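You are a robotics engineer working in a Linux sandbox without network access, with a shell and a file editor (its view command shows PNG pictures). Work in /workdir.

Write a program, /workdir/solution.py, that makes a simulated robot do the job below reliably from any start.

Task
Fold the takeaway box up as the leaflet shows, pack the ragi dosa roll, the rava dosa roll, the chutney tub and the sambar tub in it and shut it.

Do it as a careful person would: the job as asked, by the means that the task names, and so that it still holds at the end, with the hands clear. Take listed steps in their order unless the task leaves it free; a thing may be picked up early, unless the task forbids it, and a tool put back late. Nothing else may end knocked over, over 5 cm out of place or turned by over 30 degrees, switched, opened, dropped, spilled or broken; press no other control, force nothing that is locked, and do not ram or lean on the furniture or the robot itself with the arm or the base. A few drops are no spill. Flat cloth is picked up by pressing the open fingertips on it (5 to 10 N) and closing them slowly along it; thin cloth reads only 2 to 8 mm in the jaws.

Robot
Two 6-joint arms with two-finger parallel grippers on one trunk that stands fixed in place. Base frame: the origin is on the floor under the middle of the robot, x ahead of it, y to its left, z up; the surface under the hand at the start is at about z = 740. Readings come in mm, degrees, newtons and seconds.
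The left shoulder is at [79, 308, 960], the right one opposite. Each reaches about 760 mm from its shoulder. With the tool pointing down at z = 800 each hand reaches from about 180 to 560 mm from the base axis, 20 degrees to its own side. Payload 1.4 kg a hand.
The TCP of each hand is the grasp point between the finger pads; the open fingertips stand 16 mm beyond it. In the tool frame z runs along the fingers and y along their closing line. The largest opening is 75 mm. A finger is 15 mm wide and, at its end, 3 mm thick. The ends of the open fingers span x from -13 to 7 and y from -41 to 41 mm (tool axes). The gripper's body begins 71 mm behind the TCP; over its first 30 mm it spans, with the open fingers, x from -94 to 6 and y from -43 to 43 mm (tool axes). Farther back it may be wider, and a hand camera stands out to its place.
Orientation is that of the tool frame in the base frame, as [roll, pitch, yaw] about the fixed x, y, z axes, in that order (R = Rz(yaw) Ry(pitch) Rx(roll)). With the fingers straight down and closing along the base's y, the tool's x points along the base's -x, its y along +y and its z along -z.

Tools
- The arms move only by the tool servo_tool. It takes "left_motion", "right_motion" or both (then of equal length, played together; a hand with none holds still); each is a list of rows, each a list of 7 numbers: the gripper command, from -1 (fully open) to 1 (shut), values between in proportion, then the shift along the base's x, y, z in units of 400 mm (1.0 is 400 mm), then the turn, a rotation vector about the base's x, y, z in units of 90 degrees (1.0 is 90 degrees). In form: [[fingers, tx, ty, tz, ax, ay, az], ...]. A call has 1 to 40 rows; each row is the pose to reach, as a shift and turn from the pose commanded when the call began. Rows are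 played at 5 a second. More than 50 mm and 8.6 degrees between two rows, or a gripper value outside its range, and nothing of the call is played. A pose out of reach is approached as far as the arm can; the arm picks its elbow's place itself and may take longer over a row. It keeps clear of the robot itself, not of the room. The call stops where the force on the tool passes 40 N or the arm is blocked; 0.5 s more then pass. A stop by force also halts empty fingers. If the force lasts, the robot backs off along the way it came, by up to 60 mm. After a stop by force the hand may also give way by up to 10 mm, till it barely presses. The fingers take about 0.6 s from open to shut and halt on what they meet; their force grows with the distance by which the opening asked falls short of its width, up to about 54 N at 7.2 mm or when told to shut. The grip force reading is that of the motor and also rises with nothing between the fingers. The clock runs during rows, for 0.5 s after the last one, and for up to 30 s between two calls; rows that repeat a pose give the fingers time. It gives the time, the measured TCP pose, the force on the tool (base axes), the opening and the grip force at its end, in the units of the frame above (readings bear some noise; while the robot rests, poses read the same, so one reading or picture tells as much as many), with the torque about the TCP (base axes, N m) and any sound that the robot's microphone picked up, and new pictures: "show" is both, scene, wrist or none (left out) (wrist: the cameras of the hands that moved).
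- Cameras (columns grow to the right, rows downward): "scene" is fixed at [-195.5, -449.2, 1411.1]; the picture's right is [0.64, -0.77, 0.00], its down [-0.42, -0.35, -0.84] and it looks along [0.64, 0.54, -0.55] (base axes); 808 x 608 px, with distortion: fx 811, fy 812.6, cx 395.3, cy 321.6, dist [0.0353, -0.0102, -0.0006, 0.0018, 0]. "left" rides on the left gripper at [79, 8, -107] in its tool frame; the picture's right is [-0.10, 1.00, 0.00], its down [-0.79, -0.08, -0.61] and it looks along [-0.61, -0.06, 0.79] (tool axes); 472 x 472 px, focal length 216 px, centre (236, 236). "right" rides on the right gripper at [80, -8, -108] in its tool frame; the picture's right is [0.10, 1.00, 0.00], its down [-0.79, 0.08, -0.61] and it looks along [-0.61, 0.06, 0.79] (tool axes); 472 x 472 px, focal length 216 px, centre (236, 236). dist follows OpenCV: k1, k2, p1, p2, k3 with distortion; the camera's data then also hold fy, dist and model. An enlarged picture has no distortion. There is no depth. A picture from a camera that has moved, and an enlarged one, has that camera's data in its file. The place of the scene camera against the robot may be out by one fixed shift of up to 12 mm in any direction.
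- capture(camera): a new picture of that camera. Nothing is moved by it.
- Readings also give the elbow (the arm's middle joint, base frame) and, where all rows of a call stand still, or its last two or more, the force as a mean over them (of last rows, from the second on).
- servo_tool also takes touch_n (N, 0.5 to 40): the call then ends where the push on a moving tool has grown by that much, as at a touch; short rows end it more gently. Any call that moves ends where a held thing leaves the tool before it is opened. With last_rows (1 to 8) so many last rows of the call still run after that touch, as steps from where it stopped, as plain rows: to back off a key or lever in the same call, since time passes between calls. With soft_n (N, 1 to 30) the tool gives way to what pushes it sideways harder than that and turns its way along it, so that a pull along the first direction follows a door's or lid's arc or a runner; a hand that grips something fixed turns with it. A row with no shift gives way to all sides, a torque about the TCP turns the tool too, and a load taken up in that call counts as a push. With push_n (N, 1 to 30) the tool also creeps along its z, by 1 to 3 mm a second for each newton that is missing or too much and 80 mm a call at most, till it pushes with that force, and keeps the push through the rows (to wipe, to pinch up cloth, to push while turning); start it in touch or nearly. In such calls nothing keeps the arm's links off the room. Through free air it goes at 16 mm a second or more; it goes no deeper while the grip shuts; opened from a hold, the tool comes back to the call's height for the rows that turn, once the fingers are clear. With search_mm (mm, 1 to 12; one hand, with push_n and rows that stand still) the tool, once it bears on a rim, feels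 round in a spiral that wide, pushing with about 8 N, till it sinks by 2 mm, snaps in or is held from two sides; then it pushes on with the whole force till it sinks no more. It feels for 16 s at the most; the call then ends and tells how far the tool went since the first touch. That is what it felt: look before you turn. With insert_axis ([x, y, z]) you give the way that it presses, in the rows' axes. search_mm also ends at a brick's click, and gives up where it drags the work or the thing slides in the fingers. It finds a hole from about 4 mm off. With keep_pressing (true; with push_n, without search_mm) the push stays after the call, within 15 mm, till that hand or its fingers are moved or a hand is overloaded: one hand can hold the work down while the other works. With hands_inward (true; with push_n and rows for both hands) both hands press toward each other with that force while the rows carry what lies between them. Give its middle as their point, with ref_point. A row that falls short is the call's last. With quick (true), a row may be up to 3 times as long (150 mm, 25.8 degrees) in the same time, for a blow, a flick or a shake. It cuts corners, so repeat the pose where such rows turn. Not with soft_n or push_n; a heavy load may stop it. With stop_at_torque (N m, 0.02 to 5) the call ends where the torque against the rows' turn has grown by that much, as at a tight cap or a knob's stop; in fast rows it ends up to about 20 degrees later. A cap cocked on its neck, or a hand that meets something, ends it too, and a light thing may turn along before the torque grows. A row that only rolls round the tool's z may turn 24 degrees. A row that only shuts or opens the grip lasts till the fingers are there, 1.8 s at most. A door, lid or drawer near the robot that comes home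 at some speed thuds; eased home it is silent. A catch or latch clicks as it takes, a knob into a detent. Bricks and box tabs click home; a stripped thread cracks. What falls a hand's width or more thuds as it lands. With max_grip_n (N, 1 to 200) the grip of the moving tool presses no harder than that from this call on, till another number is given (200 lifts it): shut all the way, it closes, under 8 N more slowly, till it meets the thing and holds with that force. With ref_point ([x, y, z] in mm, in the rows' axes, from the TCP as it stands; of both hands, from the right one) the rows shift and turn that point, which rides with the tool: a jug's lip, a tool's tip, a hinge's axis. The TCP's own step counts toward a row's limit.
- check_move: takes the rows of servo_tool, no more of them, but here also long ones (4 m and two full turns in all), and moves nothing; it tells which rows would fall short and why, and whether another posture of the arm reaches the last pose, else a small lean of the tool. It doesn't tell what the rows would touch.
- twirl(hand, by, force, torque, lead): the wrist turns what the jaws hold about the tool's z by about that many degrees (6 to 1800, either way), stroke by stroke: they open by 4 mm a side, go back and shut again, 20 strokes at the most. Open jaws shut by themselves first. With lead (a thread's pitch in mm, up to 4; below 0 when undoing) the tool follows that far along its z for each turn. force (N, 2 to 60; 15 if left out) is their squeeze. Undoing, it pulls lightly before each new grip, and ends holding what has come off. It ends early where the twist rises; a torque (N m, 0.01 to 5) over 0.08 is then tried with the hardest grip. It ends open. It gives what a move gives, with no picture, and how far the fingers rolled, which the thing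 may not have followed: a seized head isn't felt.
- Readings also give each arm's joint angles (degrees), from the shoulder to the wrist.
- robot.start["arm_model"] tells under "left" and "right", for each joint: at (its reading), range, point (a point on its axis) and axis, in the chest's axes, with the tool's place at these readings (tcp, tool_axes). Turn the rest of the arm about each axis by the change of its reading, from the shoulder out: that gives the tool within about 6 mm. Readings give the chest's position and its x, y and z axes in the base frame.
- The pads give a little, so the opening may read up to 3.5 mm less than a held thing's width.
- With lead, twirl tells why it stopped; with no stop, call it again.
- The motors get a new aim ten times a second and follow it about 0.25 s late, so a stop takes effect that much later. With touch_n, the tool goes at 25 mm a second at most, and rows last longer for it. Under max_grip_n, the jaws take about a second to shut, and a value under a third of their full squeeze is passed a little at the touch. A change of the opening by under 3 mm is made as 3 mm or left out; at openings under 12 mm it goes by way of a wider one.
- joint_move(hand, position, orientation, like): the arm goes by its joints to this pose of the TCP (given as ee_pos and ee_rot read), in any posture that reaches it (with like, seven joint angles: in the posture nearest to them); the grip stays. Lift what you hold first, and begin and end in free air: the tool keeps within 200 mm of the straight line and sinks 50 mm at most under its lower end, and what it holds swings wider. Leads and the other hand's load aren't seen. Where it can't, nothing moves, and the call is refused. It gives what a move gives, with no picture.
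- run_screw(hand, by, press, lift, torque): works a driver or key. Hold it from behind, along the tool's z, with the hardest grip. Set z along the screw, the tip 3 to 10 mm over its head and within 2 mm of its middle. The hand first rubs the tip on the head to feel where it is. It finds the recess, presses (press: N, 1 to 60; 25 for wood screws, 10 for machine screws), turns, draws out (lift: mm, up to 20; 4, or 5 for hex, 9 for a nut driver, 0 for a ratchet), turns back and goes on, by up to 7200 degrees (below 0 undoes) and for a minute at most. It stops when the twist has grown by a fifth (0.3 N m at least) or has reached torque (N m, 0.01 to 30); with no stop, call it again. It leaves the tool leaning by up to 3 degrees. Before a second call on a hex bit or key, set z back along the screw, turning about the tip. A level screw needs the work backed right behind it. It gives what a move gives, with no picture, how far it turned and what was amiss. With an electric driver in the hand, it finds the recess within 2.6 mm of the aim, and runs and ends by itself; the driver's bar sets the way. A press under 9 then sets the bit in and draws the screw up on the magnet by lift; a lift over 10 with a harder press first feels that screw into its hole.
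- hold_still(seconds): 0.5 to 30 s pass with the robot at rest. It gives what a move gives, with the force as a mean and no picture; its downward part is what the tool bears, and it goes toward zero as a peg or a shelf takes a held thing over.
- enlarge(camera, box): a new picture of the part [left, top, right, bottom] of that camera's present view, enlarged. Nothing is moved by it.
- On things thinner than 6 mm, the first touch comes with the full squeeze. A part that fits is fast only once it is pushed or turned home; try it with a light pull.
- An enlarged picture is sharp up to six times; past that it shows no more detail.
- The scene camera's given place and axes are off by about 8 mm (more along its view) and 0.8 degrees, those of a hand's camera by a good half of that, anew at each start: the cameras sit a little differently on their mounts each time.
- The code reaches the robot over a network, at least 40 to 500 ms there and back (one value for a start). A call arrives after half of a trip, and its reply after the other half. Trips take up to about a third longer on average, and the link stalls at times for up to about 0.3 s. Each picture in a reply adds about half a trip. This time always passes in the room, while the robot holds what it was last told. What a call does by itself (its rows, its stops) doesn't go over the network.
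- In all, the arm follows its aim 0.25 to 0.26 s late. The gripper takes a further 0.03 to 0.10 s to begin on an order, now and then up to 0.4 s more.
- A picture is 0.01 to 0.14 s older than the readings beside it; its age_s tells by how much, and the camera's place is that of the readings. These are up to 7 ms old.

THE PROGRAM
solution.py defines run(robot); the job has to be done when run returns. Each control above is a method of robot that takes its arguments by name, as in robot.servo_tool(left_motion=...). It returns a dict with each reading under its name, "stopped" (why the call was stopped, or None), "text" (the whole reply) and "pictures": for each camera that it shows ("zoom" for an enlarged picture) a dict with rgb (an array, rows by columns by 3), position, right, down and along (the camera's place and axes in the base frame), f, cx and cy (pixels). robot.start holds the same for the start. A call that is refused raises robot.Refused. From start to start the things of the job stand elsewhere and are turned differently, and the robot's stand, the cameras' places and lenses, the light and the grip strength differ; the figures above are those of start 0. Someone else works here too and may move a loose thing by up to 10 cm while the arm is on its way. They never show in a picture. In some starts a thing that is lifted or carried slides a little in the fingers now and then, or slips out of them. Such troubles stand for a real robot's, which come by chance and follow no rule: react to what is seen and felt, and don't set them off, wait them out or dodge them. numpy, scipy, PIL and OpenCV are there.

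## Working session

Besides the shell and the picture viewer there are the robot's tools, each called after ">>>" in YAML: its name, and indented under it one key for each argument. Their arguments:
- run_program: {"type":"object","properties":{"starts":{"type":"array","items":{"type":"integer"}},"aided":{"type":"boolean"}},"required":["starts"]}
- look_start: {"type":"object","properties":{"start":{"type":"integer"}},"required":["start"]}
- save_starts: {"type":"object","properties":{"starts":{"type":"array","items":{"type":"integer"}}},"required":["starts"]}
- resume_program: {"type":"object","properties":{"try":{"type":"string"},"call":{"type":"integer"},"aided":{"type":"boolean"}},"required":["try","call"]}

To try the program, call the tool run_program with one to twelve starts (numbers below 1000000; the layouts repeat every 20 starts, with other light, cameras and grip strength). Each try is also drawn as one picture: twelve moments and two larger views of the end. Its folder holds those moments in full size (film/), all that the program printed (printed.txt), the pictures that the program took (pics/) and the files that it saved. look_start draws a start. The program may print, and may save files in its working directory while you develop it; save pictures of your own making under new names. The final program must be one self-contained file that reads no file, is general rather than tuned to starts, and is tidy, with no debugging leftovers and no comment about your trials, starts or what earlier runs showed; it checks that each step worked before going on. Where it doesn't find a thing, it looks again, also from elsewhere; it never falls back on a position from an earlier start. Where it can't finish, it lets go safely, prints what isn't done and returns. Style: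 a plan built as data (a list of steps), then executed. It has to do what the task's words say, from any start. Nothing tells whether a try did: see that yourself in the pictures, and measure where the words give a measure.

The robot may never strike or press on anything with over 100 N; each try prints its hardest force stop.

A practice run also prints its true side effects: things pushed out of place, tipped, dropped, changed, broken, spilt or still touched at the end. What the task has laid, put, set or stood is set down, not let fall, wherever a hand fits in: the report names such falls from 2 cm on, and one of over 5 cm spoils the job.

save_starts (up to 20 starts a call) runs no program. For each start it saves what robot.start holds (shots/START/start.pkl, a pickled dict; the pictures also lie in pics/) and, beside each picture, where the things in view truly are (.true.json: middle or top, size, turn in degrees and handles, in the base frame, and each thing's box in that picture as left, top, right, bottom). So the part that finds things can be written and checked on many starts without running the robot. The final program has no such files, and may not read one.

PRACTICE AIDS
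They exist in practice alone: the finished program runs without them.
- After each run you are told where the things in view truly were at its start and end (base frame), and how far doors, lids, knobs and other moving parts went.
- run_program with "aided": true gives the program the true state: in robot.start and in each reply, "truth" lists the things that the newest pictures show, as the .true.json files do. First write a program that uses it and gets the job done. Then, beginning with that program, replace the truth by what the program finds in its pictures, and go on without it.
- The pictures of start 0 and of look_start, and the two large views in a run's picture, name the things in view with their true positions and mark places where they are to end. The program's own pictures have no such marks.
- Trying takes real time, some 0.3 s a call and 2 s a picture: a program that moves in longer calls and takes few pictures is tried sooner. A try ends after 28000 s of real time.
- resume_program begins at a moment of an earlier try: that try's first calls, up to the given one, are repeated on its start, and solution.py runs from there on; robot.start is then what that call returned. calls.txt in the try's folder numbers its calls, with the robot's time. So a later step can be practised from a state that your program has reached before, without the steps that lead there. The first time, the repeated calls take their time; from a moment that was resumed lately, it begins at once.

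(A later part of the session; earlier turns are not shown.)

```bash
cd /workdir; cat s/f_ops.py
```

```text
# ----------------------------------------------------------- moving the box

def glide(box, goal):
    """Evenly spaced (x, y, yaw) from where the box stands to a goal."""
    change = np.array([*(goal[:2] - box.origin[:2]), wrap(goal[2] - box.yaw)])
    count = int(max(norm(change[:2]) / 18, abs(change[2]) / 5)) + 2
    return box.place + np.linspace(0, 1, count)[:, None] * change


class Carry:
    """Slide the box over the table by one of its standing walls."""

    def __init__(self, cell, box, goal):
        self.cell, self.goal = cell, goal
        walls = [(f"{side} side", v) for side in SIDES.values() for v in (0, -35, 35) if box.angles[f"{side} side"] > 65]
        if box.angles["inner wall"] > 80:
            walls += [("front wall", u) for u in (0, -35, 35)]
        motion = [box.change_to(box.moved(*pose))[::-1] for pose in glide(box, goal)]
        self.grip = WallGrip(cell, box, HANDS, walls, motion)
        self.margin = self.grip.margin

    def run(self):
        cell, grip = self.cell, self.grip
        grip.take()
        changes = [cell.box.change_to(cell.box.moved(*pose)) for pose in glide(cell.box, self.goal)]
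        cell.arms.go(grip.hand, *((spin @ grip.tip + shift + UP, spin @ grip.R) for shift, spin in changes), rest=1)
        cell.box = cell.box.moved(*self.goal)
        grip.let_go()


class Drag:
    """Slide the flat blank over the table under the fingertips; it cannot be turned this way."""
    WEIGHT = 12.0

    def __init__(self, cell, box, goal):
        self.cell, self.goal, self.shift = cell, goal, np.array([*(goal[:2] - box.origin[:2]), 0])
        self.tip = box.at(0, 60, CARD)
        R, lean = fan((0, 15, 28))
        options = []
        for hand in HANDS:
            margin = np.minimum.reduce([body(hand, self.tip + offset + UP * z, R, 0)[1]
                                        for offset in (0, self.shift) for z in (-10, 90)])
            score = np.minimum(margin, 40) - 0.5 * lean
            options.append((score.max(), margin[np.argmax(score)], hand, R[np.argmax(score)]))
        _, self.margin, self.hand, self.R = max(options, key=lambda option: option[0])

    def run(self):
        cell, arms, hand = self.cell, self.cell.arms, self.hand
        cell.travel(hand, self.tip + UP * 90, self.R, 0)
        cell.confirm(hand)
        arms.go(hand, (self.tip + UP * 8,), step=20)
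        arms.go(hand, pushing(hand, self.tip - UP * 2, self.R, -5 * UP), step=5, rest=1)
        start = arms.pose(hand)[0]
        force = self.WEIGHT * (0.45 * unit(self.shift) - UP)
        shares = np.linspace(0, 1, int(norm(self.shift) / 14) + 2)
        arms.go(hand, pushing(hand, start, self.R, -self.WEIGHT * UP),
                *(pushing(hand, start + self.shift * k, self.R, force) for k in shares), step=15, rest=1)
        end = arms.pose(hand)[0]
        cell.box = cell.box.moved(*(cell.box.origin + end - start)[:2], cell.box.yaw)
        arms.go(hand, (end, self.R), (end + UP * 10,), (end + UP * 90,), step=16)


def arrange(cell, plan, wanted):
    """Plan a piece of work, after bringing the box as near to a wanted (x, y, yaw) as suits it."""
    for attempt in range(4):
        box, poses, cost = cell.box, cell.box.place[None], [0]
        flat = max(box.angles["left side"], box.angles["right side"]) < 65
        least = min(15, cell.free(box, poses)[0] - 2)
        if wanted is not None:
            x, y, yaw = (wanted[0], -wanted[1], 180 - wanted[2]) if cell.mirrored else wanted
            yaws = [box.yaw] if flat else yaw + np.arange(-40, 41, 10)
            others = np.array(list(itertools.product(x + np.arange(-80, 121, 20), y + np.arange(-240, 241, 20), yaws)))
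            poses = np.vstack([poses, others[cell.free(box, others) > max(least, 8)]])
            cost = np.hypot(norm((poses[:, :2] - [x, y]) * [1.5, 1]), 3 * wrap(poses[:, 2] - yaw))
            cost[0] -= 60 + 100 * attempt
        best = (0, None, None, None)
        for index in np.argsort(cost)[:160]:
            if index and cell.free(box, glide(box, poses[index])).min() < min(least, 6):
                continue
            work, part = plan(box.moved(*poses[index]))
            margin, shift = work.margin + (4 if index == 0 else 0), None
            if index and margin > best[0]:
                shift = (Drag if flat else Carry)(cell, box, poses[index])
                margin = min(margin, shift.margin + 6)
            if margin > best[0]:
                best = (margin, work, part, shift)
            if margin >= GOOD:
                break
        margin, work, part, shift = best
        note("arrange", part, box.place, float(margin), shift and shift.goal, quiet=True)
        if work is None:
            break
        if shift:
            shift.run()
            cell.park()
        if not (shift and flat):
            return work, part
        cell.survey()
    raise Trouble("there is no place for the box where the hands can do this")


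# ----------------------------------------------------------------- folding

class SideFold:
    """Pry a side wall off the table by its edge and press it right over, so that it springs back upright."""
    KEY_ROWS = [(-62, 90, 8, OPEN, 0, 0), (-62, 0, 8, OPEN, 0, 0), (-52, 0, 8, OPEN, 13, 0), (-30, 35, 8, OPEN, 9, 0),
                (0, 45, 8, 40, 6, 0), (46, 15, 8, 25, 4, -20)]

    def __init__(self, cell, box, name):
        self.cell, self.name, self.margin = cell, name, -100.0
        s = self.s = signs(name)[0]
        self.ears = [f"{SIDES[s]} {end} ear" for end in ENDS.values()]
        self.loose = [{name: range(0, 111, 4)}] + [{ear: range(-80, 31, 5)} for ear in self.ears]
        tree, options = cell.tree(), []
        for hand, v, camera in itertools.product(HANDS, (0, -25, 25, -50, 50), (1, -1)):
            lane = Lane(cell, hand, box.at(s * SIDE_U, v), -s * box.U, camera)
            work, margin = lane.judge(self.KEY_ROWS, tree)
            on_table = lane.point(-75, 0)[0] - cell.table_edge
            options.append((min(margin, on_table + 10), v, lane, work))
        for margin, v, lane, work in sorted(options, key=lambda option: -min(option[0], 40))[:6]:
            if margin <= max(self.margin, 0):
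                continue
            holder = OTHER[lane.hand]
            toward = np.sign((SHOULDER[holder] - box.origin) @ box.V)
            spots = [(s * u, v + toward * dv) for u, dv in ((0, 30), (0, 42), (-12, 42), (0, 54)) if abs(v + toward * dv) < 85]
            hold = Hold(cell, box, holder, spots, work, 20, push=lane.inward * 8)
            if min(margin, hold.margin) > self.margin:
                self.margin, self.lane, self.hold, self.v = min(margin, hold.margin), lane, hold, v
            if self.margin > 28:
                break

    def press_edge(self, angle, push):
        """Bring the pad against the wall's edge; tells where that edge is."""
        lane = self.lane
        height, down = max(WALL * sin(angle) - 9, 0), -3 * (angle < 10)
        lane.stroke([(-WALL * cos(angle) - 12, height + z, 8, OPEN, 0, down) for z in (3, 0)], step=14, rest=1)
        lane.put(-WALL * cos(angle), height, 8, OPEN, (3, down))
        for share in (0.55, 1):
            lane.put(lane.where()[0], height, 8, OPEN, (push * share, down), step=14)
            if lane.where()[0] > 16 - WALL * cos(angle):
                self.back_off()
                raise Trouble("the finger rode over the wall's edge")
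        return lane.where()[0]

    def back_off(self):
        x, z = self.lane.where()
        self.lane.stroke([(x, z + 3, 8, OPEN, 0, 0), (-67, max(z + 3, 20), 8, OPEN, 0, 0)], step=20)

    def pry(self):
        """A brisk lift by friction, after which the edge stays clear of the table."""
        x = self.press_edge(0, 13)
        rows = [(x + WALL * (1 - cos(a)), WALL * sin(a), 8, OPEN, 13, lift) for a, lift in ((5, 3), (13, 3), (22, 2), (30, 1))]
        self.lane.stroke(rows + rows[-1:] + [(x, 27, 8, OPEN, 0, 0), (-66, 22, 8, OPEN, 0, 0)], step=22)

    def lift(self, start):
        """Carry the edge up by friction till the wall is steep enough to be pushed."""
        lane = self.lane
        x = self.press_edge(start, 12)
        for before, angle in itertools.pairwise([start] + [a for a in (25, 42) if a > start]):
            lane.put(lane.where()[0] + WALL * (cos(before) - cos(angle)), WALL * sin(angle) - 8, 8, OPEN, (12, 0))
            if lane.where()[0] > x + WALL * (cos(start) - cos(angle)) + 28:
                self.back_off()
                raise Trouble("the finger slipped off the wall's edge")

    def run(self):
        cell, lane = self.cell, self.lane
        self.hold.down()
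        cell.travel(lane.hand, *lane.pose(-62, 90, 8, OPEN), OPEN)
        cell.confirm(lane.hand)
        lane.crease, lane.inward, lane.hold = cell.box.at(self.s * SIDE_U, self.v), -self.s * cell.box.U, self.hold
        lane.feel_table(-64, 8, OPEN)
        angle = cell.box.angles[self.name]
        if angle < 7:
            self.pry()
            angle = 9
        if angle < 42:
            self.lift(angle)
        for a in (55, 75, 95, 112, 126):
            lane.track(-44 * cos(a) - 1.5, 44 * sin(a), 8, OPEN if a < 80 else 40, (0, -4), (9, 2))
        for x, z in ((36, 33), (43, 26), (46, 19), (46, 14), (46, 14)):
            lane.track(x, z, 8, 25, (2, -20), (4, 0))
        for a in (150, 125, 105, 88):
            lane.put(-45 * cos(a) - 3, 45 * sin(a) + 2, 8, 25)
        lane.put(-12, 46, 8, 45)
        lane.put(-12, 90, 8, 45, step=25)
        cell.box = cell.box.folded({self.name: 90, **dict.fromkeys(self.ears, -40)})
        self.hold.off()


class GripFold:
    """Grip a panel, turn it far over its crease, bring it back to square and let go."""

    def __init__(self, cell, box, name, goal, grips, schedules, spots, weight):
        """grips: (point, tool axes) on the flat panel; schedules: first and last angles of the other creases."""
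        self.cell, self.name, self.margin = cell, name, -100.0
        self.loose = [{other: box.angles[other] + np.arange(-24, 25, 4) for other in schedules[0]}, {name: range(-60, 121, 4)}]
        start, clutter, options = box.angles[name], cell.tree(), []
        for schedule, ahead in itertools.product(schedules, (0, 14)):
            angles = np.r_[np.arange(start + ahead, goal - 4, 8), goal]
            states = [{other: first + (last - first) * k for other, (first, last) in schedule.items()} | {name: angle}
                      for angle, k in zip(angles, np.linspace(0, 1, len(angles)))]
            frames = self.frames(box, states)
            for hand, grip in itertools.product(HANDS, grips):
                tips, R = self.poses(frames, grip)
                balls, margin = body(hand, tips, R, CARD)
                before, ready = body(hand, tips[0] - np.outer((0, 50), R[0, :, 2]), R[[0, 0]], 48)
                margin = np.minimum.accumulate(np.minimum(margin + 8, 2 * clearance(balls, clutter)))
                count = np.sum(margin > GOOD) - 1
                if ready.min() > 4 and count > 2 and angles[count - 1] > min(start + 60, goal - 13):
                    least = min(margin[count], ready.min() + 10)
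                    score = angles[count - 1] + min(least, 30) - 0.3 * ahead
                    options.append((score, least, hand, grip, states[:count], np.concatenate([balls[:count + 1:2], before])))
        for _, margin, hand, grip, states, work in sorted(options, key=lambda option: -option[0])[:5]:
            hold = Hold(cell, box, OTHER[hand], spots, work, weight, [box.folded(states[1]), box.folded(states[-1])])
            if min(margin, hold.margin) > self.margin:
                self.margin, self.hand, self.grip, self.states, self.hold = min(margin, hold.margin), hand, grip, states, hold
            if self.margin >= GOOD:
                break

    def frames(self, box, states):
        """The panel as it stands now, turned as in the first state; then the panel in each state."""
        frames = [box.folded(state).frame(self.name) for state in states]
        return [(*box.frame(self.name), frames[0][1])] + [(shift, axes, axes) for shift, axes in frames]

    @staticmethod
    def poses(frames, grip):
        shifts, axes, facing = map(np.array, zip(*frames))
        return shifts + axes[..., :2] @ grip[0], facing @ grip[1]

    def way(self, states):
        return list(zip(*self.poses(self.frames(self.cell.box, states), self.grip)))

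    def run(self):
        cell, arms, hand, name = self.cell, self.cell.arms, self.hand, self.name
        self.hold.down()
        tip, R = self.way(self.states)[0]
        cell.travel(hand, tip - 50 * R[:, 2], R, 48)
        cell.confirm(hand, *self.states[0])
        over, first, *way = self.way(self.states)
        arms.go(hand, over, (None, None, 16), first, step=18, rest=1)
        arms.go(hand, (None, None, 0), rest=3)
        if not 0.8 < arms.width(hand) < 7:
            raise Trouble(f"the {name} is not in the jaws")
        note(name, hand, self.states[0], self.states[-1], self.margin, true_angles(), quiet=True)
        arms.go(hand, *way, step=15, rest=8)
        note("  top", arms.width(hand), true_angles(), quiet=True)
        settled = max(0.62 * (self.states[-1][name] - 12), self.states[0][name])
        back = [state for state in self.states[::-1] if state[name] > settled + 3]
        back.append({**(back or self.states)[-1], name: settled})
        way = self.way(back)[1:]
        arms.go(hand, *way, step=15)
        arms.go(hand, (None, None, 30), rest=3)
        tip, R = way[-1]
        arms.go(hand, (tip - 55 * R[:, 2],), step=20)
        cell.box = cell.box.folded({name: settled})
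        self.hold.off()


def ear_fold(cell, box, name):
    s, t = signs(name)
    down = np.array([-s, 0.0, 0])
    grips = [(np.array([s * (SIDE_U + 32), t * (EAR_V + 40 + 4 * camera)]), aim(down, np.array([0, t * camera, 0.0])))
             for camera in (1, -1)]
    spots = [(s * u, t * v) for u, v in ((0, -20), (-25, -20), (0, -50), (-30, -50), (-40, 30))]
    return GripFold(cell, box, name, 163, grips, [{f"{SIDES[s]} side": (90, 90)}], spots, 12)


def wing_fold(cell, box, name):
    s = signs(name)[0]
    out, down = np.array([s, 0.0, 0]), np.array([0, -1.0, 0])
    grips = [(np.array([s * (WING_U + 33), 296.0]), aim(mix(down, -out, slant), camera * out))
             for camera, slant in ((1, 20), (1, 30), (-1, 5))]
    a, b = box.angles["back wall"], box.angles["lid"]
    schedules = [{"back wall": (a + first, a + last), "lid": (b + first / 2, b + last / 2)}
                 for first, last in ((0, 0), (0, 20), (14, 20), (14, 36))]
    spots = [(-s * u, v) for u, v in ((40, -30), (55, -50), (20, -55), (55, 0))]
    return GripFold(cell, box, name, 150, grips, schedules, spots, 16)


def flap_fold(cell, box, name):
    down, across = np.array([0, -1.0, 0]), np.array([1.0, 0, 0])
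    grips = [(np.array([u, FLAP_V + 22]), aim(mix(down, across, -0.6 * u), camera * across))
             for camera in (1, -1) for u in (0, 40, -40)]
    a, b = box.angles["back wall"], box.angles["lid"]
< truncated lines 286-472 >
...      R0, R1 = axes(across), axes(placed)
        height = np.maximum(overhang(R0) + 3 + 25 * np.abs(sin(cant)), 7)
        offset = times(height, UP) + times(8 * np.tan(np.radians(np.abs(lean))), R0[..., 2] * [1, 1, 0])
        pick = thing.foot + offset
        put = box.at(*PLACES[name], CARD + 1) + np.einsum("nij,nkj,nk->ni", R1, R0, offset)
        tree = cKDTree(np.vstack([cell.clutter(name, "platter"), box.points(without=("base",))]
                                 + [other.points for other in contents.values()]))
        for hand in HANDS:
            margin = np.full(len(R0), 40.0)
            for tips, R, width in ((pick, R0, self.opening), (self.stand_off(pick, R0), R0, self.opening),
                                   (pick + UP * 40, R0, self.opening),
                                   *((put + UP * lift, R1, thing.size[0] + 6) for lift in (0, 35, 70))):
                balls, room = body(hand, tips, R, width)
                floor = (balls[:, :, 2] - RADII)[:, BEHIND > 25].min(axis=1) - cell.level
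                margin = np.minimum.reduce([margin, room + 12, 3 * clearance(balls, tree) + 12, 3 * floor])
            score = np.minimum(margin, 24) - 0.15 * np.abs(lean) - 0.4 * np.abs(cant)
            i = np.argmax(score)
            if score[i] > best:
                best, self.margin, self.hand = score[i], margin[i], hand
                self.pick, self.put = (pick[i], R0[i]), (put[i], R1[i])

    @staticmethod
    def stand_off(tip, R):
        return tip + 30 * (UP - R[..., 2])

    def take(self):
        cell, arms, hand, name, (tip, R) = self.cell, self.cell.arms, self.hand, self.name, self.pick
        cell.travel(hand, self.stand_off(tip, R), R, self.opening)
        seen = self.thing
        for height in (32, 0):
            before = seen
            cell.things.pop(name, None), cell.packed.pop(name, None)
            seen = cell.spot(name, [cell.look(hand)]) and {**cell.things, **cell.contents()}[name]
            askew = seen and self.roll * wrap(2 * (seen.yaw - before.yaw)) / 2
            if not seen or norm(seen.foot - before.foot) > 10 + height / 2 or abs(askew) > 12:
                raise Trouble(f"the {name} is not where it was")
            tip, R = seen.foot + turn(UP, askew) @ (tip - before.foot), turn(UP, askew) @ R
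            arms.go(hand, (tip + height * (UP - R[:, 2] / 4), R), step=12, rest=1)
        arms.go(hand, (None, None, 0), rest=8, max_grip_n=self.squeeze)
        note("  held", arms.width(hand), arms.reading[hand + "_finger_force"], quiet=True)
        cell.things.pop(name, None), cell.packed.pop(name, None)
        self.pick, self.load = (tip, R), (seen.points[::3] - tip) @ R
        if not self.holding():
            raise Trouble(f"the {name} is not in the jaws")

    def holding(self):
        return abs(self.cell.arms.width(self.hand) - self.thing.size[0] + 2) < 9

    def set_down(self, tip, R):
        arms, hand = self.cell.arms, self.hand
        with contextlib.suppress(Trouble):
            arms.go(hand, (tip + UP * 12, R), step=15, carrying=True)
            arms.go(hand, (tip,), step=5, rest=1, carrying=True)
        note("  at", arms.width(hand), arms.force(hand, tip), quiet=True)
        arms.go(hand, (None, None, max(arms.width(hand), self.thing.size[0] - 5) + 9), rest=4, max_grip_n=200)
        arms.go(hand, (tip + UP * 70,), step=15)

    def carry(self, tip, R):
        cell = self.cell
        cell.arms.travel(self.hand, tip + UP * 70, R, 0, cell.tree(cell.box), cell.level, self.load)
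        if not self.holding():
            raise Trouble(f"the {self.name} slipped out of the jaws")

    def run(self):
        cell, arms, hand, box, (tip, R) = self.cell, self.cell.arms, self.hand, self.cell.box, self.put
        note("pack", self.name, hand, self.margin, self.pick[1][:, 2], quiet=True)
        self.take()
        try:
            arms.go(hand, (self.pick[0] + UP * 40,), step=12, carrying=True)
            self.carry(tip, R)
            cell.confirm(hand, held=tip + UP * 70 + self.load @ R.T)
        except Trouble:
            cell.lost = arms.pose(hand)[0] * [1, 1, 0] + UP * TABLE
            if self.holding():
                self.carry(*self.pick)
                self.set_down(*self.pick)
            raise
        shift, spin = box.change_to(cell.box)
        self.set_down(spin @ tip + shift, spin @ R)


# ---------------------------------------------------------------- shutting

def stances(hand, way, trees):
    """The tool axes with which shut fingers can follow a way, best first, with their margins and balls."""
    R, lean = fan((15, 28, 40, 52), range(0, 360, 20), range(0, 360, 30))
    balls, margin = body(hand, np.array(way)[None], R[:, None], 0)
    margin = margin.min(axis=1) + 4
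    keep = margin >= min(4, margin.max())
    R, lean, balls, margin = R[keep], lean[keep], balls[keep], margin[keep]
    for i, tree in enumerate(trees):
        margin = np.minimum(margin, 3 * clearance(balls[:, i], tree, True) + 14)
    aside = balls[:, -1, -7:, 1].mean(axis=1) * np.sign(SHOULDER[hand][1])
    order = np.argsort(-np.minimum(margin, 22) - 0.05 * aside + 0.1 * lean)
    return R[order], margin[order], balls[order]


class Lower:
    """Squeeze the wings in with a fingertip on each, and lower the lid by them till they are between the sides."""
    SINKING = [(58, 41), (72, 44), (82, 48), (88, 54), (90, 61), (90, 68)]
    SLIDE = 12.0  # how far the lid draws the box along
    loose = LID_CREASES

    def __init__(self, cell, box, name):
        self.cell, self.R, self.margin, swept = cell, {}, 100.0, []
        self.sides = {hand: int(np.sign(box.U[1] * SHOULDER[hand][1])) or 1 for hand in HANDS}
        states = self.states(box)
        states = [states[i] for i in (0, 0, 2, -1, -1)]
        trees = [cell.tree(state) for state in states]
        for hand, s in self.sides.items():
            way = [self.on_wing(state, s) + gap * s * box.U for state, gap in zip(states, (35, 3, 3, 3, 30))]
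            R, margin, balls = stances(hand, way, trees)
            margin = np.minimum(margin, 100 * (R[..., 2] @ (-s * box.U) - 0.35))
            best = np.argmax(np.minimum(margin, 22) - 6 * np.abs(R[..., 0] @ box.U))
            self.R[hand], self.margin = R[best], min(self.margin, margin[best])
            swept.append(balls[best])
        self.margin = min(self.margin, *(arm_gap(left, right) + 10 for left, right in zip(*swept)))
        if self.margin > 0:
            self.margin = min(self.margin, max(Shut(cell, states[-1].folded({"lid": 60}), name).margin, 0) + 6)

    def states(self, box):
        inside = box.folded({f"{side} lid wing": 100 for side in SIDES.values()})
        return [box, inside] + [inside.moved(*(box.origin - k * self.SLIDE * box.V)[:2], box.yaw).folded({"back wall": a, "lid": b})
                                for k, (a, b) in zip(np.linspace(0, 1, len(self.SINKING)), self.SINKING)]

    @staticmethod
    def on_wing(state, s):
        return state.on(f"{SIDES[s]} lid wing", (s * (WING_U + 27), LID_V + 130)) + s * state.U * CARD / 2

    def rows(self, state, gap=0, squeeze=0, closing=0):
        """Both hands' rows, with their fingertips so far outside the wings."""
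        rows = {}
        for hand, s in self.sides.items():
            inward, R, point = -s * state.U, self.R[hand], self.on_wing(state, s)
            force = squeeze * inward + closing * state.frame("lid")[1][:, 2]
            rows[hand] = [(*pushing(hand, point - gap * inward - corner(R, inward), R, force), 0)]
        return rows

    def run(self):
        cell, arms = self.cell, self.cell.arms
        for hand, (row,) in self.rows(cell.box, 35).items():
            cell.travel(hand, *row)
        cell.confirm(hand)
        start, inside, *sinking = self.states(cell.box)
        arms.move(self.rows(start, 3), step=15)
        arms.move(self.rows(inside, 0, 5), step=6, rest=1)
        note("in", true_angles(), TRUTH.get("takeaway box", {}).get("centre"), *[arms.force(h, arms.pose(h)[0]) for h in HANDS], quiet=True)
        for state in sinking:
            arms.move(self.rows(state, 0, 5, 1.5), step=10)
            note("down", true_angles(), TRUTH.get("takeaway box", {}).get("centre"), *[arms.force(h, arms.pose(h)[0]) for h in HANDS], quiet=True)
            if min(arms.pose(hand)[0][2] - arms.sent(hand)[0][2] for hand in HANDS) > 5:
                break
        arms.move(self.rows(state, 8), step=10)
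        arms.move(self.rows(state, 35), step=20)
        cell.box = state.folded({"back wall": 87, "lid": 58, "left lid wing": 89, "right lid wing": 89})


class Nudge:
    """Push the box by one of its sides, so that it moves out and turns its front toward a hand."""
    GYRATION = 75.0
    loose = LID_CREASES

    def __init__(self, cell, box):
        self.cell, self.margin, far = cell, -100.0, 1 if box.U[0] > 0 else -1
        for s, v, length in ((-far, -35, 65), (-far, -20, 75), (far, 72, 45)):
            hand, states = HANDS[int(s * box.U[1] < 0)], self.states(box, s, v, length)
            R, margin, _ = stances(hand, self.way(states, s, v), [cell.tree(state) for state in [box] * 2 + states])
            if margin[0] > self.margin and self.margin < GOOD / 2:
                self.margin, self.hand, self.R, self.push = margin[0], hand, R[0], (s, v, length)

    def states(self, box, s, v, length):
        """A pushed thing turns about a point on the other side of its middle."""
        pivot = box.at(0, -self.GYRATION ** 2 / v)
        angles = s * np.degrees(length / (v + self.GYRATION ** 2 / v)) * np.array([0, 0.5, 1])
        return [box.moved(*(pivot + turn(UP, angle) @ (box.origin - pivot))[:2], box.yaw + angle) for angle in angles]

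    @staticmethod
    def way(states, s, v):
        return [states[0].at(s * (SIDE_U + 26), v, z) for z in (90, 22)] + [state.at(s * (SIDE_U + 8), v, 22) for state in states]

    def run(self):
        cell, arms, (s, v, length) = self.cell, self.cell.arms, self.push
        states = self.states(cell.box, s, v, length)
        above, beside, *pushes = self.way(states, s, v)
        cell.travel(self.hand, above, self.R, 0)
        arms.go(self.hand, (beside,), *(pushing(self.hand, tip, self.R, -2 * s * cell.box.U) for tip in pushes), step=12, rest=1)
        cell.box = states[-1]
        arms.go(self.hand, *((tip, self.R) for tip in self.way(states[-1:], s, v)[1::-1]), step=20)


class Shut:
    """One hand presses the lid down while the other tucks the flap in behind the front wall."""
    loose = LID_CREASES

    def __init__(self, cell, box, name):
        self.cell, self.margin, best = cell, -100.0, -1e9
        states = self.states(box)
        trees = [cell.tree(state) for state in states]
        self.hand = HANDS[int(box.V[1] > 0)]
        s = np.sign(box.U[0])
        for u in (0, 25 * s, 50 * s):
            way, spot = [box.at(u, v, z) for v, z in ((-122, 110), (-120, 76), (-90, 64))], (0.6 * u, LID_V + 85)
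            tuck_R, tuck_margin, tuck_balls = stances(self.hand, way, [trees[1], trees[1], trees[2]])
            press_R, press_margin, press_balls = stances(OTHER[self.hand], [self.on_lid(state, spot) for state in states], trees)
            for i in range(min(len(tuck_R), 12)):
                margin = np.minimum(np.minimum(press_margin, tuck_margin[i]), arm_gap(press_balls[:, 2], tuck_balls[i, 2]) + 10)
                score = np.minimum(margin, 25) - 12 * press_R[:, 2, 2] - 0.05 * abs(u)
                j = np.argmax(score)
                if score[j] > best:
                    best, self.margin, self.u, self.spot = score[j], margin[j], u, spot
                    self.tuck_R, self.press_R = tuck_R[i], press_R[j]

    @staticmethod
    def states(box):
        return [box] + [box.folded({"back wall": 88, "lid": b, "lid flap": f}) for b, f in ((71, 70), (76, 100), (90, 90))]

    @staticmethod
    def on_lid(state, spot, above=0):
        return state.on("lid", spot) - (CARD / 2 + above) * state.frame("lid")[1][:, 2]

    def press(self, lid, newtons, above=0, against=0):
        state = self.cell.box.folded({"back wall": 89, "lid": lid})
        tip = self.on_lid(state, self.spot, above) + UP * overhang(self.press_R)
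        return (*pushing(OTHER[self.hand], tip, self.press_R, newtons * state.frame("lid")[1][:, 2] - against * state.V), 0)

    def tuck(self, v, z, newtons=0):
        box = self.cell.box
        return (*pushing(self.hand, box.at(self.u, v, z + overhang(self.tuck_R)), self.tuck_R, newtons * box.V), 0)

    def run(self):
        cell, arms, tucker, presser = self.cell, self.cell.arms, self.hand, OTHER[self.hand]
        note("shut", self.margin, tucker, self.tuck_R[:, 2].round(2).tolist(), self.press_R[:, 2].round(2).tolist(), quiet=True)
        start, V = min(cell.box.angles["lid"], 66), cell.box.V
        cell.travel(presser, *self.press(start, 0, 45))
        arms.go(presser, self.press(start, 0, 5), self.press(70, 3), step=12, rest=1)
        cell.box = cell.box.folded({"lid": 71})
        note("lid", true_angles(), TRUTH.get("takeaway box", {}).get("centre"), arms.force(tucker, arms.pose(tucker)[0]), arms.force(presser, arms.pose(presser)[0]), quiet=True)
        cell.travel(tucker, *self.tuck(-122, 110))
        arms.go(tucker, self.tuck(-120, 76), self.tuck(-104, 76), step=12)
        anchor, push = arms.pose(presser)[0] @ V, 3
        for lid, v, z in ((70, -92, 74), (70, -82, 74), (74, -83, 68), (78, -85, 62), (82, -86, 61)):
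            drift = np.clip(arms.pose(presser)[0] @ V - anchor, 0, 20)
            arms.move({tucker: [self.tuck(v + drift, z, push)], presser: [self.press(lid, 4, 0, 0.6 * push)]}, step=8, rest=1)
            push = np.clip(arms.force(tucker, arms.pose(tucker)[0]) @ V, 2, 7)
            note("in", true_angles(), TRUTH.get("takeaway box", {}).get("centre"), arms.force(tucker, arms.pose(tucker)[0]), arms.force(presser, arms.pose(presser)[0]), quiet=True)
        arms.move({tucker: [self.tuck(-110, 68), self.tuck(-122, 110)], presser: [self.press(84, 3)]}, step=15)
        note("off", true_angles(), TRUTH.get("takeaway box", {}).get("centre"), arms.force(tucker, arms.pose(tucker)[0]), arms.force(presser, arms.pose(presser)[0]), quiet=True)
        arms.go(presser, self.press(90, 3), step=6, rest=2)
        note("home", true_angles(), TRUTH.get("takeaway box", {}).get("centre"), arms.force(tucker, arms.pose(tucker)[0]), arms.force(presser, arms.pose(presser)[0]), quiet=True)
        arms.go(presser, self.press(90, 0), self.press(90, 0, 20), self.press(90, 0, 70), step=12)
        cell.box = cell.box.folded({"back wall": 90, "lid": 90, "lid flap": 90})
        note("free", true_angles(), TRUTH.get("takeaway box", {}).get("centre"), arms.force(tucker, arms.pose(tucker)[0]), arms.force(presser, arms.pose(presser)[0]), quiet=True)


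def shut_or_nudge(cell, box, name):
    work = Shut(cell, box, name)
    nudge = Nudge(cell, box) if work.margin < GOOD / 2 else work
    return nudge if nudge.margin > 0 else work
```

```bash
cd /workdir; sed -n 284,475p s/f_ops.py
```

```text
             for camera in (1, -1) for u in (0, 40, -40)]
    a, b = box.angles["back wall"], box.angles["lid"]
    schedules = [{"back wall": (a + first, a - last), "lid": (b + first / 2, b - last)}
                 for first in (0, 20) for last in (4, 10)]
    spots = [(u, v) for u in (-55, 55) for v in (-50, 0, 50)]
    return GripFold(cell, box, name, 124, grips, schedules, spots, 14)


class FrontFold:
    """Raise the front wall, roll the inner wall over the ears and press its tabs home."""
    KEY_ROWS = [(-135, 60, 50, 0, 0, 0), (-135, 8, 50, 0, 0, 0), (-60, 24, 50, 0, 6, 0), (-3, 48, 35, 0, 6, 0),
                (-30, 45, 35, 52, 4, -6), (0, 22, 0, 30, 8, -8), (0, 11, 0, 30, 8, -15), (3, 54, 0, 0, 0, -22)]
    loose = [FRONT_CREASES]

    def __init__(self, cell, box, name):
        self.cell, self.margin = cell, -100.0
        tree = cell.tree()
        tipped = turn(box.U, -2.5)
        raised = [(np.eye(3), 0 * UP), (tipped, box.origin - tipped @ box.origin + UP * 38)]
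        for hand, u, camera in itertools.product(HANDS, (0, -20, 20), (1, -1)):
            lane = Lane(cell, hand, box.at(u, -END_V), box.V, camera)
            work, margin = lane.judge(self.KEY_ROWS, tree)
            margin = min(margin, 30 - abs(u) / 4)
            if margin <= max(self.margin, 0):
                continue
            hold = Hold(cell, box, OTHER[hand], [(u, v) for v in (20, 35, 50, 65)], work, 18, push=box.V * 6)
            walls = [(f"{side} side", v) for side in SIDES.values() for v in (-30, 10)]
            grip = WallGrip(cell, box, [OTHER[hand]], walls, raised, work[:3])
            if min(margin, hold.margin, grip.margin) > self.margin:
                self.margin, self.lane, self.u = min(margin, hold.margin, grip.margin), lane, u
                self.hold, self.grip = hold, grip

    def get_under(self):
        """The other hand lifts the box by a side, so that the finger can slip under the front."""
        cell, lane, grip = self.cell, self.lane, self.grip
        lane.feel_table(-135, 50, 0)
        lane.put(-135, 7, 50, 0)
        grip.take()
        lane.crease[:2], lane.inward = cell.box.at(self.u, -END_V)[:2], cell.box.V
        tipped = turn(cell.box.U, -2.5) @ grip.R
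        cell.arms.go(grip.hand, (grip.tip + UP * 38, tipped), step=10, rest=1)
        lane.put(-97, 7, 50, 0, step=15)
        cell.arms.go(grip.hand, (grip.tip + UP * 9, tipped), step=8)
        grip.let_go()

    def run(self):
        cell, lane = self.cell, self.lane
        cell.travel(lane.hand, *lane.pose(-135, 60, 50, 0), 0)
        cell.confirm(lane.hand)
        lane.crease, lane.inward = cell.box.at(self.u, -END_V), cell.box.V
        self.get_under()
        self.hold.down()
        lane.crease[:2], lane.inward, lane.hold = cell.box.at(self.u, -END_V)[:2], cell.box.V, self.hold
        for x, z, lean in ((-92, 17, 50), (-84, 24, 50), (-72, 24, 50), (-60, 24, 50), (-48, 24, 50), (-39, 29, 47), (-29, 36, 43), (-19, 41, 38),
                           (-11, 45, 35), (-7, 48, 35)):
            lane.track(x, z, lean, 0, (2, -2), (9, 6))
        lane.hold = None
        for x, z, lean, width in ((-8, 64, 35, 0), (0, 82, 35, 20), (10, 83, 35, 52), (20, 78, 35, 52), (28, 68, 33, 52),
                                  (32, 57, 30, 52), (32, 46, 26, 50), (28, 36, 21, 43)):
            lane.track(x, z, lean, width, (0, -9), (4, 1), finger=1)
        for z, lean, width in ((22, 14, 36), (22, 4, 31), (17, 0, 30), (13, 0, 30), (13, 0, 30)):
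            lane.track(-3, z, lean, width, (5, -22), (7, -4), rest=1)
        for width in (22, 14, 0, 0):
            lane.put(-2, max(lane.where()[1], 13), 0, width, (4, -3), rest=2)
        if cell.arms.width(lane.hand) > 12:
            raise Trouble("the inner wall does not go down")
        x, z = lane.where() + [cell.arms.width(lane.hand) / 2, 0]
        for sunk, squeeze in enumerate((28, 20, 14, 10)):
            if cell.arms.clicks < 2:
                lane.put(x, z - sunk, 0, 0, (0, -19), rest=2, max_grip_n=squeeze)
        lane.put(x, z, 0, 0)
        lane.put(x - 11, 13, 0, 22, rest=2, max_grip_n=200)
        lane.put(x - 11, 75, 0, 22, step=20)
        lane.put(x, 75, 0, 0, rest=2)
        lane.put(x, 55, 0, 0)
        for push in (5, 12, 18):
            lane.put(x, max(lane.where()[1], 48), 0, 0, (0, -push), rest=2)
        lane.put(x, 62, 0, 0)
        lane.put(x, 100, 0, 0, step=25)
        note("clicks", cell.arms.clicks, quiet=True)
        cell.box = cell.box.folded(dict.fromkeys([*FRONT_CREASES, "left front ear", "right front ear"], 90))
        self.hold.off()


class BackFold:
    """Tilt the tray, set a finger under the lid near its hinge and lower the tray; then push the lid on over."""
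    TILT, REACH = 40, 112
    APPROACH = [(-335, 90, 50), (-265, 100, 60), (-190, 115, 68)]
    RAISING = [(40, 36, 72), (32, 42, 70), (22, 48, 68), (11, 54, 66), (0, 60, 62), (0, 72, 58), (0, 84, 55), (0, 95, 52)]
    CLOSING = [(25, 120, 50), (37, 120, 45), (48, 116, 40), (58, 110, 35), (68, 104, 30), (78, 98, 30)]
    loose = [BACK_CREASES]

    def __init__(self, cell, box, name):
        self.cell, self.margin = cell, -100.0
        tree = cell.tree()
        rows = [*self.APPROACH, *(self.raising(*state) for state in self.RAISING), *map(self.closing, self.CLOSING)]
        motion = [self.tilted(box, angle) for angle in (0, self.TILT / 2, self.TILT)]
        for hand, u, camera in itertools.product(HANDS, (0, -25, 25), (1, -1)):
            lane = Lane(cell, hand, box.at(u, END_V), -box.V, camera)
            work, margin = lane.judge([(*row, 0, 3, 0) for row in rows], tree)
            margin = min(margin, 30 - abs(u) / 4)
            if margin <= max(self.margin, 0):
                continue
            grip = WallGrip(cell, box, [OTHER[hand]], [("front wall", u)], motion, work[:len(rows) - 3])
            if min(margin, grip.margin) > self.margin:
                self.margin, self.lane, self.grip, self.u = min(margin, grip.margin), lane, grip, u

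    @staticmethod
    def tilted(box, angle):
        spin, pivot = turn(box.U, angle), box.at(0, -END_V)
        return spin, pivot - spin @ pivot

    def raising(self, tilt, rise, lean):
        return (2 * END_V * (1 - cos(tilt)) - self.REACH * cos(rise) - 4, 2 * END_V * sin(tilt) + self.REACH * sin(rise), lean)

    @staticmethod
    def closing(state):
        angle, along, lean = state
        return along * sin(angle) - 2, 56 + along * cos(angle), lean

    def run(self):
        cell, arms, lane, grip = self.cell, self.cell.arms, self.lane, self.grip
        grip.take()
        box = cell.box
        lane.crease, lane.inward = box.at(self.u, END_V), -box.V
        cell.travel(lane.hand, *lane.pose(*self.APPROACH[0], 0), 0)

        def holder(tilt, push=0 * UP, at=None):
            spin, shift = self.tilted(box, tilt)
            return pushing(grip.hand, spin @ grip.tip + shift, spin @ grip.R, push, at)

        def push(x, z, lean, tilt, rise, newtons):
            force = newtons * mix(UP, lane.inward, rise)
            arms.move({lane.hand: [pushing(lane.hand, *lane.pose(x, z, lean, 0), force)],
                       grip.hand: [holder(tilt, -force, lane.point(x, z))]}, step=20)
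            trace(lane, -1)

        arms.go(grip.hand, *(holder(tilt) for tilt in np.linspace(0, self.TILT, 9)), step=20)
        lane.stroke([(*row, 0, 0, 0) for row in self.APPROACH[1:]], step=30)
        for i, (tilt, rise, lean) in enumerate(self.RAISING):
            push(*self.raising(tilt, rise, lean), tilt, rise, min(2 * i, 4))
        for state in self.CLOSING[:2]:
            push(*self.closing(state), 0, 90 + state[0], 3)
        arms.go(grip.hand, (grip.tip, grip.R))
        arms.go(grip.hand, (None, None, 44), rest=2)
        away = grip.tip + UP * 42
        arms.go(grip.hand, (away - box.V * 12,), (away - box.V * 70,), step=15)
        for state in self.CLOSING[2:]:
            lane.put(*self.closing(state), 0, (1, -3), step=15)
        lane.stroke([(*self.closing(state), 0, 0, -3) for state in self.CLOSING[-2:1:-1]], step=25)
        arms.go(grip.hand, (away - box.V * 12, None, 70), (grip.tip - box.V * 12,), (grip.tip - box.V * 4, None, 0), step=20, rest=3)
        lane.stroke([(x, z, 50, 0, 0, 0) for x, z in ((60, 150), (20, 170), (-30, 175), (-90, 175), (-130, 190))], step=30)
        grip.let_go()
        cell.box = box.folded({"back wall": 43, "lid": 35})


# ----------------------------------------------------------------- packing

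PLACES = {"ragi dosa roll": (55, 4), "rava dosa roll": (10, 4), "chutney tub": (-46, 40), "sambar tub": (-46, -33)}


def misplacement(cell, name):
    """How far a thing is from its place in the box, where it leaves room for the rest, the wings and the flap."""
    if name not in cell.packed:
        return 1000.0
    du, dv, yaw = np.subtract(cell.packed[name], (*PLACES[name], 0))
    return max(abs(du) + 70 * abs(sin(yaw)) * ("roll" in name), 0.7 * abs(dv))


class Pack:
    """Take a roll or a tub and set it down at its place in the box; a roll is to lie along v."""
    loose = ()

    def __init__(self, cell, box, name):
        self.cell, self.name, self.margin, best = cell, name, -100.0, -1e9
        contents = cell.contents(box)
        thing = self.thing = contents.pop(name, None) or cell.things[name]
        self.roll = "roll" in name
        self.opening, self.squeeze = (44 if name in cell.packed else 50, 4.5) if self.roll else (72, 9)
        across = thing.yaw + (np.array([0, 180]) if self.roll else np.arange(0, 360, 20))
        placed = box.yaw + (np.array([0, 180]) if self.roll else np.arange(0, 360, 30))
        leans, cants = (0, 12, -12, 24, -24, 36, -36, 46, -46), (0, 12, -12, 24, -24) if self.roll else (0,)
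        across, placed, lean, cant = np.array(list(itertools.product(across, placed, leans, cants))).T

        def axes(closing):
            along = heading(closing + 90)
            return aim(mix(mix(-UP, heading(closing), cant), along, lean), along)

        R0, R1 = axes(across), axes(placed)
        height = np.maximum(overhang(R0) + 3 + 25 * np.abs(sin(cant)), 7)
        offset = times(height, UP) + times(8 * np.tan(np.radians(np.abs(lean))), R0[..., 2] * [1, 1, 0])
        pick = thing.foot + offset
```

```bash
cd /workdir; cat s/g_plan.py; cat s/z_dev.py; cat tmp/d0.py
```

```text
# ---------------------------------------------------------------- the plan

# A step works on its parts, in the order that suits the hands, till each one's progress has reached the aim.
# If that fails in so many tries, the least will do. place: where the box had best stand, front wall to the left.
Step = collections.namedtuple("Step", "what work parts progress aim least tries place")


def angle(cell, name):
    return cell.box.angles[name]


def front_rolled(cell, name):
    return min(cell.box.angles[crease] + 15 * (crease != "front wall") for crease in FRONT_CREASES)


def lid_lowered(cell, name):
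    angles = cell.box.angles
    return min(angles["back wall"] + 8, angles["lid"] + 36, angles["left lid wing"], angles["right lid wing"])


def lid_shut(cell, name):
    angles = cell.box.angles
    return min(angles["lid"], angles["lid flap"] + 10, angles["left lid wing"] + 10, angles["right lid wing"] + 10)


def packed(cell, name):
    return -misplacement(cell, name)


def panels(ending):
    return [name for name in NAMES if name.endswith(ending)]


PLAN = [
    Step("stand the side walls up", SideFold, panels("side"), angle, 84, 78, 4, (390, 40, 170)),
    Step("fold the four ears in", ear_fold, panels("ear"), angle, 82, 76, 3, (390, 40, 180)),
    Step("roll the front wall over the ears", FrontFold, ["front wall"], front_rolled, 84, 80, 3, (390, 40, 180)),
    Step("raise the back wall and the lid", BackFold, ["back wall"], angle, 32, 24, 3, (390, 100, 180)),
    Step("fold the lid's wings", wing_fold, panels("wing"), angle, 62, 52, 3, (365, 0, 270)),
    Step("fold the lid's flap", flap_fold, ["lid flap"], angle, 60, 50, 3, (365, 0, 270)),
    *(Step(f"pack the {name}", Pack, [name], packed, -11, -22, 5, (365, 0, 270)) for name in PLACES),
    Step("lower the lid, wings inside", Lower, ["lid"], lid_lowered, 83, 80, 4, (375, 0, 262)),
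    Step("shut the lid, flap inside", shut_or_nudge, ["lid"], lid_shut, 87, 84, 7, None),
]


def carry_out(cell, step):
    tries = dict.fromkeys(step.parts, step.tries)
    while todo := [part for part in step.parts if tries[part] and step.progress(cell, part) < step.aim]:
        def best_work(box):
            return max(((step.work(cell, box, part), part) for part in todo), key=lambda pair: pair[0].margin)

        work, part, former = None, todo[0], cell.box
        note_state(cell, step.what)
        try:
            work, part = arrange(cell, best_work, step.place)
            work.run()
            cell.park()
        except Trouble as trouble:
            print(f"{part}: {trouble}")
            cell.retreat()
        tries[part] -= 1
        cell.survey(work.loose if work else (), former)
        if part in PLACES and part not in {**cell.things, **cell.packed}:
            cell.seek(part, [cell.box.origin] + [cell.lost] * (cell.lost is not None))
        note(f"{cell.arms.reading['t']:.0f}s", AB(part), f"{step.progress(cell, part):.0f}", *([f"({TRUTH[part]['now']:.0f})"] if "now" in TRUTH.get(part, {}) else []), same_line=True)
    if min(step.progress(cell, part) for part in step.parts) < step.least:
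        raise Trouble("it did not come out as it should")


def run(robot):
    cell, steps = Cell(robot), list(PLAN)
    try:
        for offset in (0, 60, -50):
            try:
                cell.explore(offset)
                break
            except Trouble as trouble:
                print(f"looking round: {trouble}")
                cell.retreat()
        else:
            raise Trouble("the things of the job were not found")
        cell.mirrored = abs(wrap(cell.box.yaw)) < 90
        while steps:
            carry_out(cell, steps[0])
            steps.pop(0)
        print("The box is folded, packed and shut.")
    except Trouble as trouble:
        cell.retreat()
        print(f"Stopped, as {trouble}. Not done: " + "; ".join(step.what for step in steps))
# development aids (not part of the final program)
import pickle
np.set_printoptions(precision=1, suppress=True, linewidth=200)
TRUTH, FRESH, SHOTS, LOG, DETAIL, CELLS = {}, set(), [], [], [], []
AB = lambda n: "".join(w[0] for w in n.split())


def absorb(reply):
    if "truth" in reply:
        FRESH.clear()
    for t in reply.get("truth", []):
        n = t["name"].replace("takeaway box ", ""); TRUTH[n] = t; FRESH.add(n)


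def note(*words, quiet=False, same_line=False):
    f = lambda w: f"{w:.0f}" if isinstance(w, float) and abs(w) > 1 else {AB(k): round(v) for k, v in w.items()} if isinstance(w, dict) else w
    line = " ".join(str(f(w)) for w in words)
    DETAIL.append(f"[{len(LOG) + len(SHOTS)} t={CELLS[-1].arms.reading['t']:.0f}] " + line)
    if not quiet:
        print(line, end=" | " if same_line else "\n")


def true_angles():
    return " ".join(f"{AB(n)}={t['now']:.0f}" for n, t in sorted(TRUTH.items()) if n in FRESH and "now" in t and abs(t["now"]) > 1.6)


def note_box(tag, cell, views, box=None):
    box, b = box or cell.box, TRUTH.get("takeaway box")
    miss = np.r_[box.origin[:2] - b["centre"][:2], wrap(box.yaw - b["yaw"])] if b else ""
    parts = [f"{AB(n)}={a:.0f}" + (f"({TRUTH[n]['now']:.0f})" if n in FRESH and abs(TRUTH[n]["now"] - a) > 3 else "")
             for n, a in box.angles.items() if n != "base" and (abs(a) > 3 or n in FRESH and abs(TRUTH[n]["now"]) > 3)]
    note(tag, box.place.round(), miss, [round(float(fits(box, v)), 2) for v in views], *([views[0].error] if tag == "confirm" else []), *parts, quiet=True)
    SHOTS[-1]["fit"] = (box.place, box.angles)


def trace(lane, finger):
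    note("   lane %.0f,%.0f F%.0f,%.0f" % (*lane.where(finger), *lane.felt(finger)), true_angles(), quiet=True)


_play, _picture, _init = Arms.play, Cell.picture, Cell.__init__
def _logged(self, rows, *a):
    reading = self.reading
    try:
        return _play(self, rows, *a)
    finally:
        absorb(self.reading)
        LOG.append((rows, {k: v for k, v in self.reading.items() if k not in ("pictures", "text")}))
def _shot(cell, hand):
    out = _picture(cell, hand)
    SHOTS.append(dict(n=len(LOG) + len(SHOTS), args=({k: v for k, v in out[0].items() if k != "rgb"}, *out[1:]), lens=dict(cell.cameras), known=dict(TRUTH), fresh=set(FRESH), zeros={h: z.copy() for h, z in ZEROS.items()},
                      box=cell.box and (cell.box.place, cell.box.angles), packed=dict(cell.packed)))
    return out
class Spy:
    def __init__(self, robot): self.robot = robot
    def __getattr__(self, name): return getattr(self.robot, name)
    def capture(self, **k):
        reply = self.robot.capture(**k); absorb(reply); return reply
def _made(cell, robot):
    _init(cell, Spy(robot)); CELLS.append(cell); absorb(robot.start)
Arms.play, Cell.picture, Cell.__init__ = _logged, _shot, _made


def state(cell):
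    return dict(box=cell.box and (cell.box.place, cell.box.angles), things={n: (*t.foot[:2], t.yaw, t.foot[2]) for n, t in cell.things.items()}, packed=dict(cell.packed),
                fixtures=cell.fixtures, table_edge=cell.table_edge, mirrored=cell.mirrored, cameras=dict(cell.cameras), zeros={h: z.copy() for h, z in ZEROS.items()})
def restore(cell, s):
    cell.box = Box(*s["box"][0], TABLE, s["box"][1]); cell.things = {n: Thing(n, *t) for n, t in s["things"].items()}
    cell.packed, cell.fixtures, cell.table_edge, cell.cameras = dict(s["packed"]), s["fixtures"], s["table_edge"], s["cameras"]
    cell.mirrored = s["mirrored"]
    for h in HANDS: ZEROS[h][:] = s["zeros"][h]
STATES = []
def note_state(cell, tag):
    STATES.append((len(LOG) + len(SHOTS), tag, state(cell)))


_run = run
def run(robot):
    try:
        _run(robot)
    finally:
        pickle.dump(LOG, open("log.pkl", "wb")); pickle.dump(SHOTS, open("shots.pkl", "wb")); pickle.dump(STATES, open("states.pkl", "wb"))
        open("detail.txt", "w").write("\n".join(DETAIL) + "\n")
import sys; sys.path.insert(0,'/workdir/tmp')
from fake import *
for i in range(20):
    T=truth(i); print(i,*[(n[:4],np.round(T[n]['centre'][:2]).astype(int).tolist()) for n in PLACES],round(T['ragi dosa roll']['yaw']))
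f=Fake(0); cell=Cell(f); cell.explore(0)
ang={'left side':90,'right side':90,'left front ear':90,'right front ear':90,'left back ear':90,'right back ear':-40}
box=Box(350,40,160,740,ang); cell.box=box
print(cell.free(box,box.place[None]))
for yaw in (150,160,170,180,190,200):
  for x in (390,410,430):
    row=[]
    for y in range(20,301,40):
        fr=cell.free(box,[(x,y,yaw)])[0]
        if fr<8: row.append('     -     '); continue
        g=cell.free(box,glide(box,np.array([x,y,yaw]))).min()
        row.append('%4.0f/%3.0f/%3.0f'%(ear_fold(cell,box.moved(x,y,yaw),'right back ear').margin,g,Carry(cell,box,np.array([x,y,yaw])).margin))
    print(yaw,x,*row)
```

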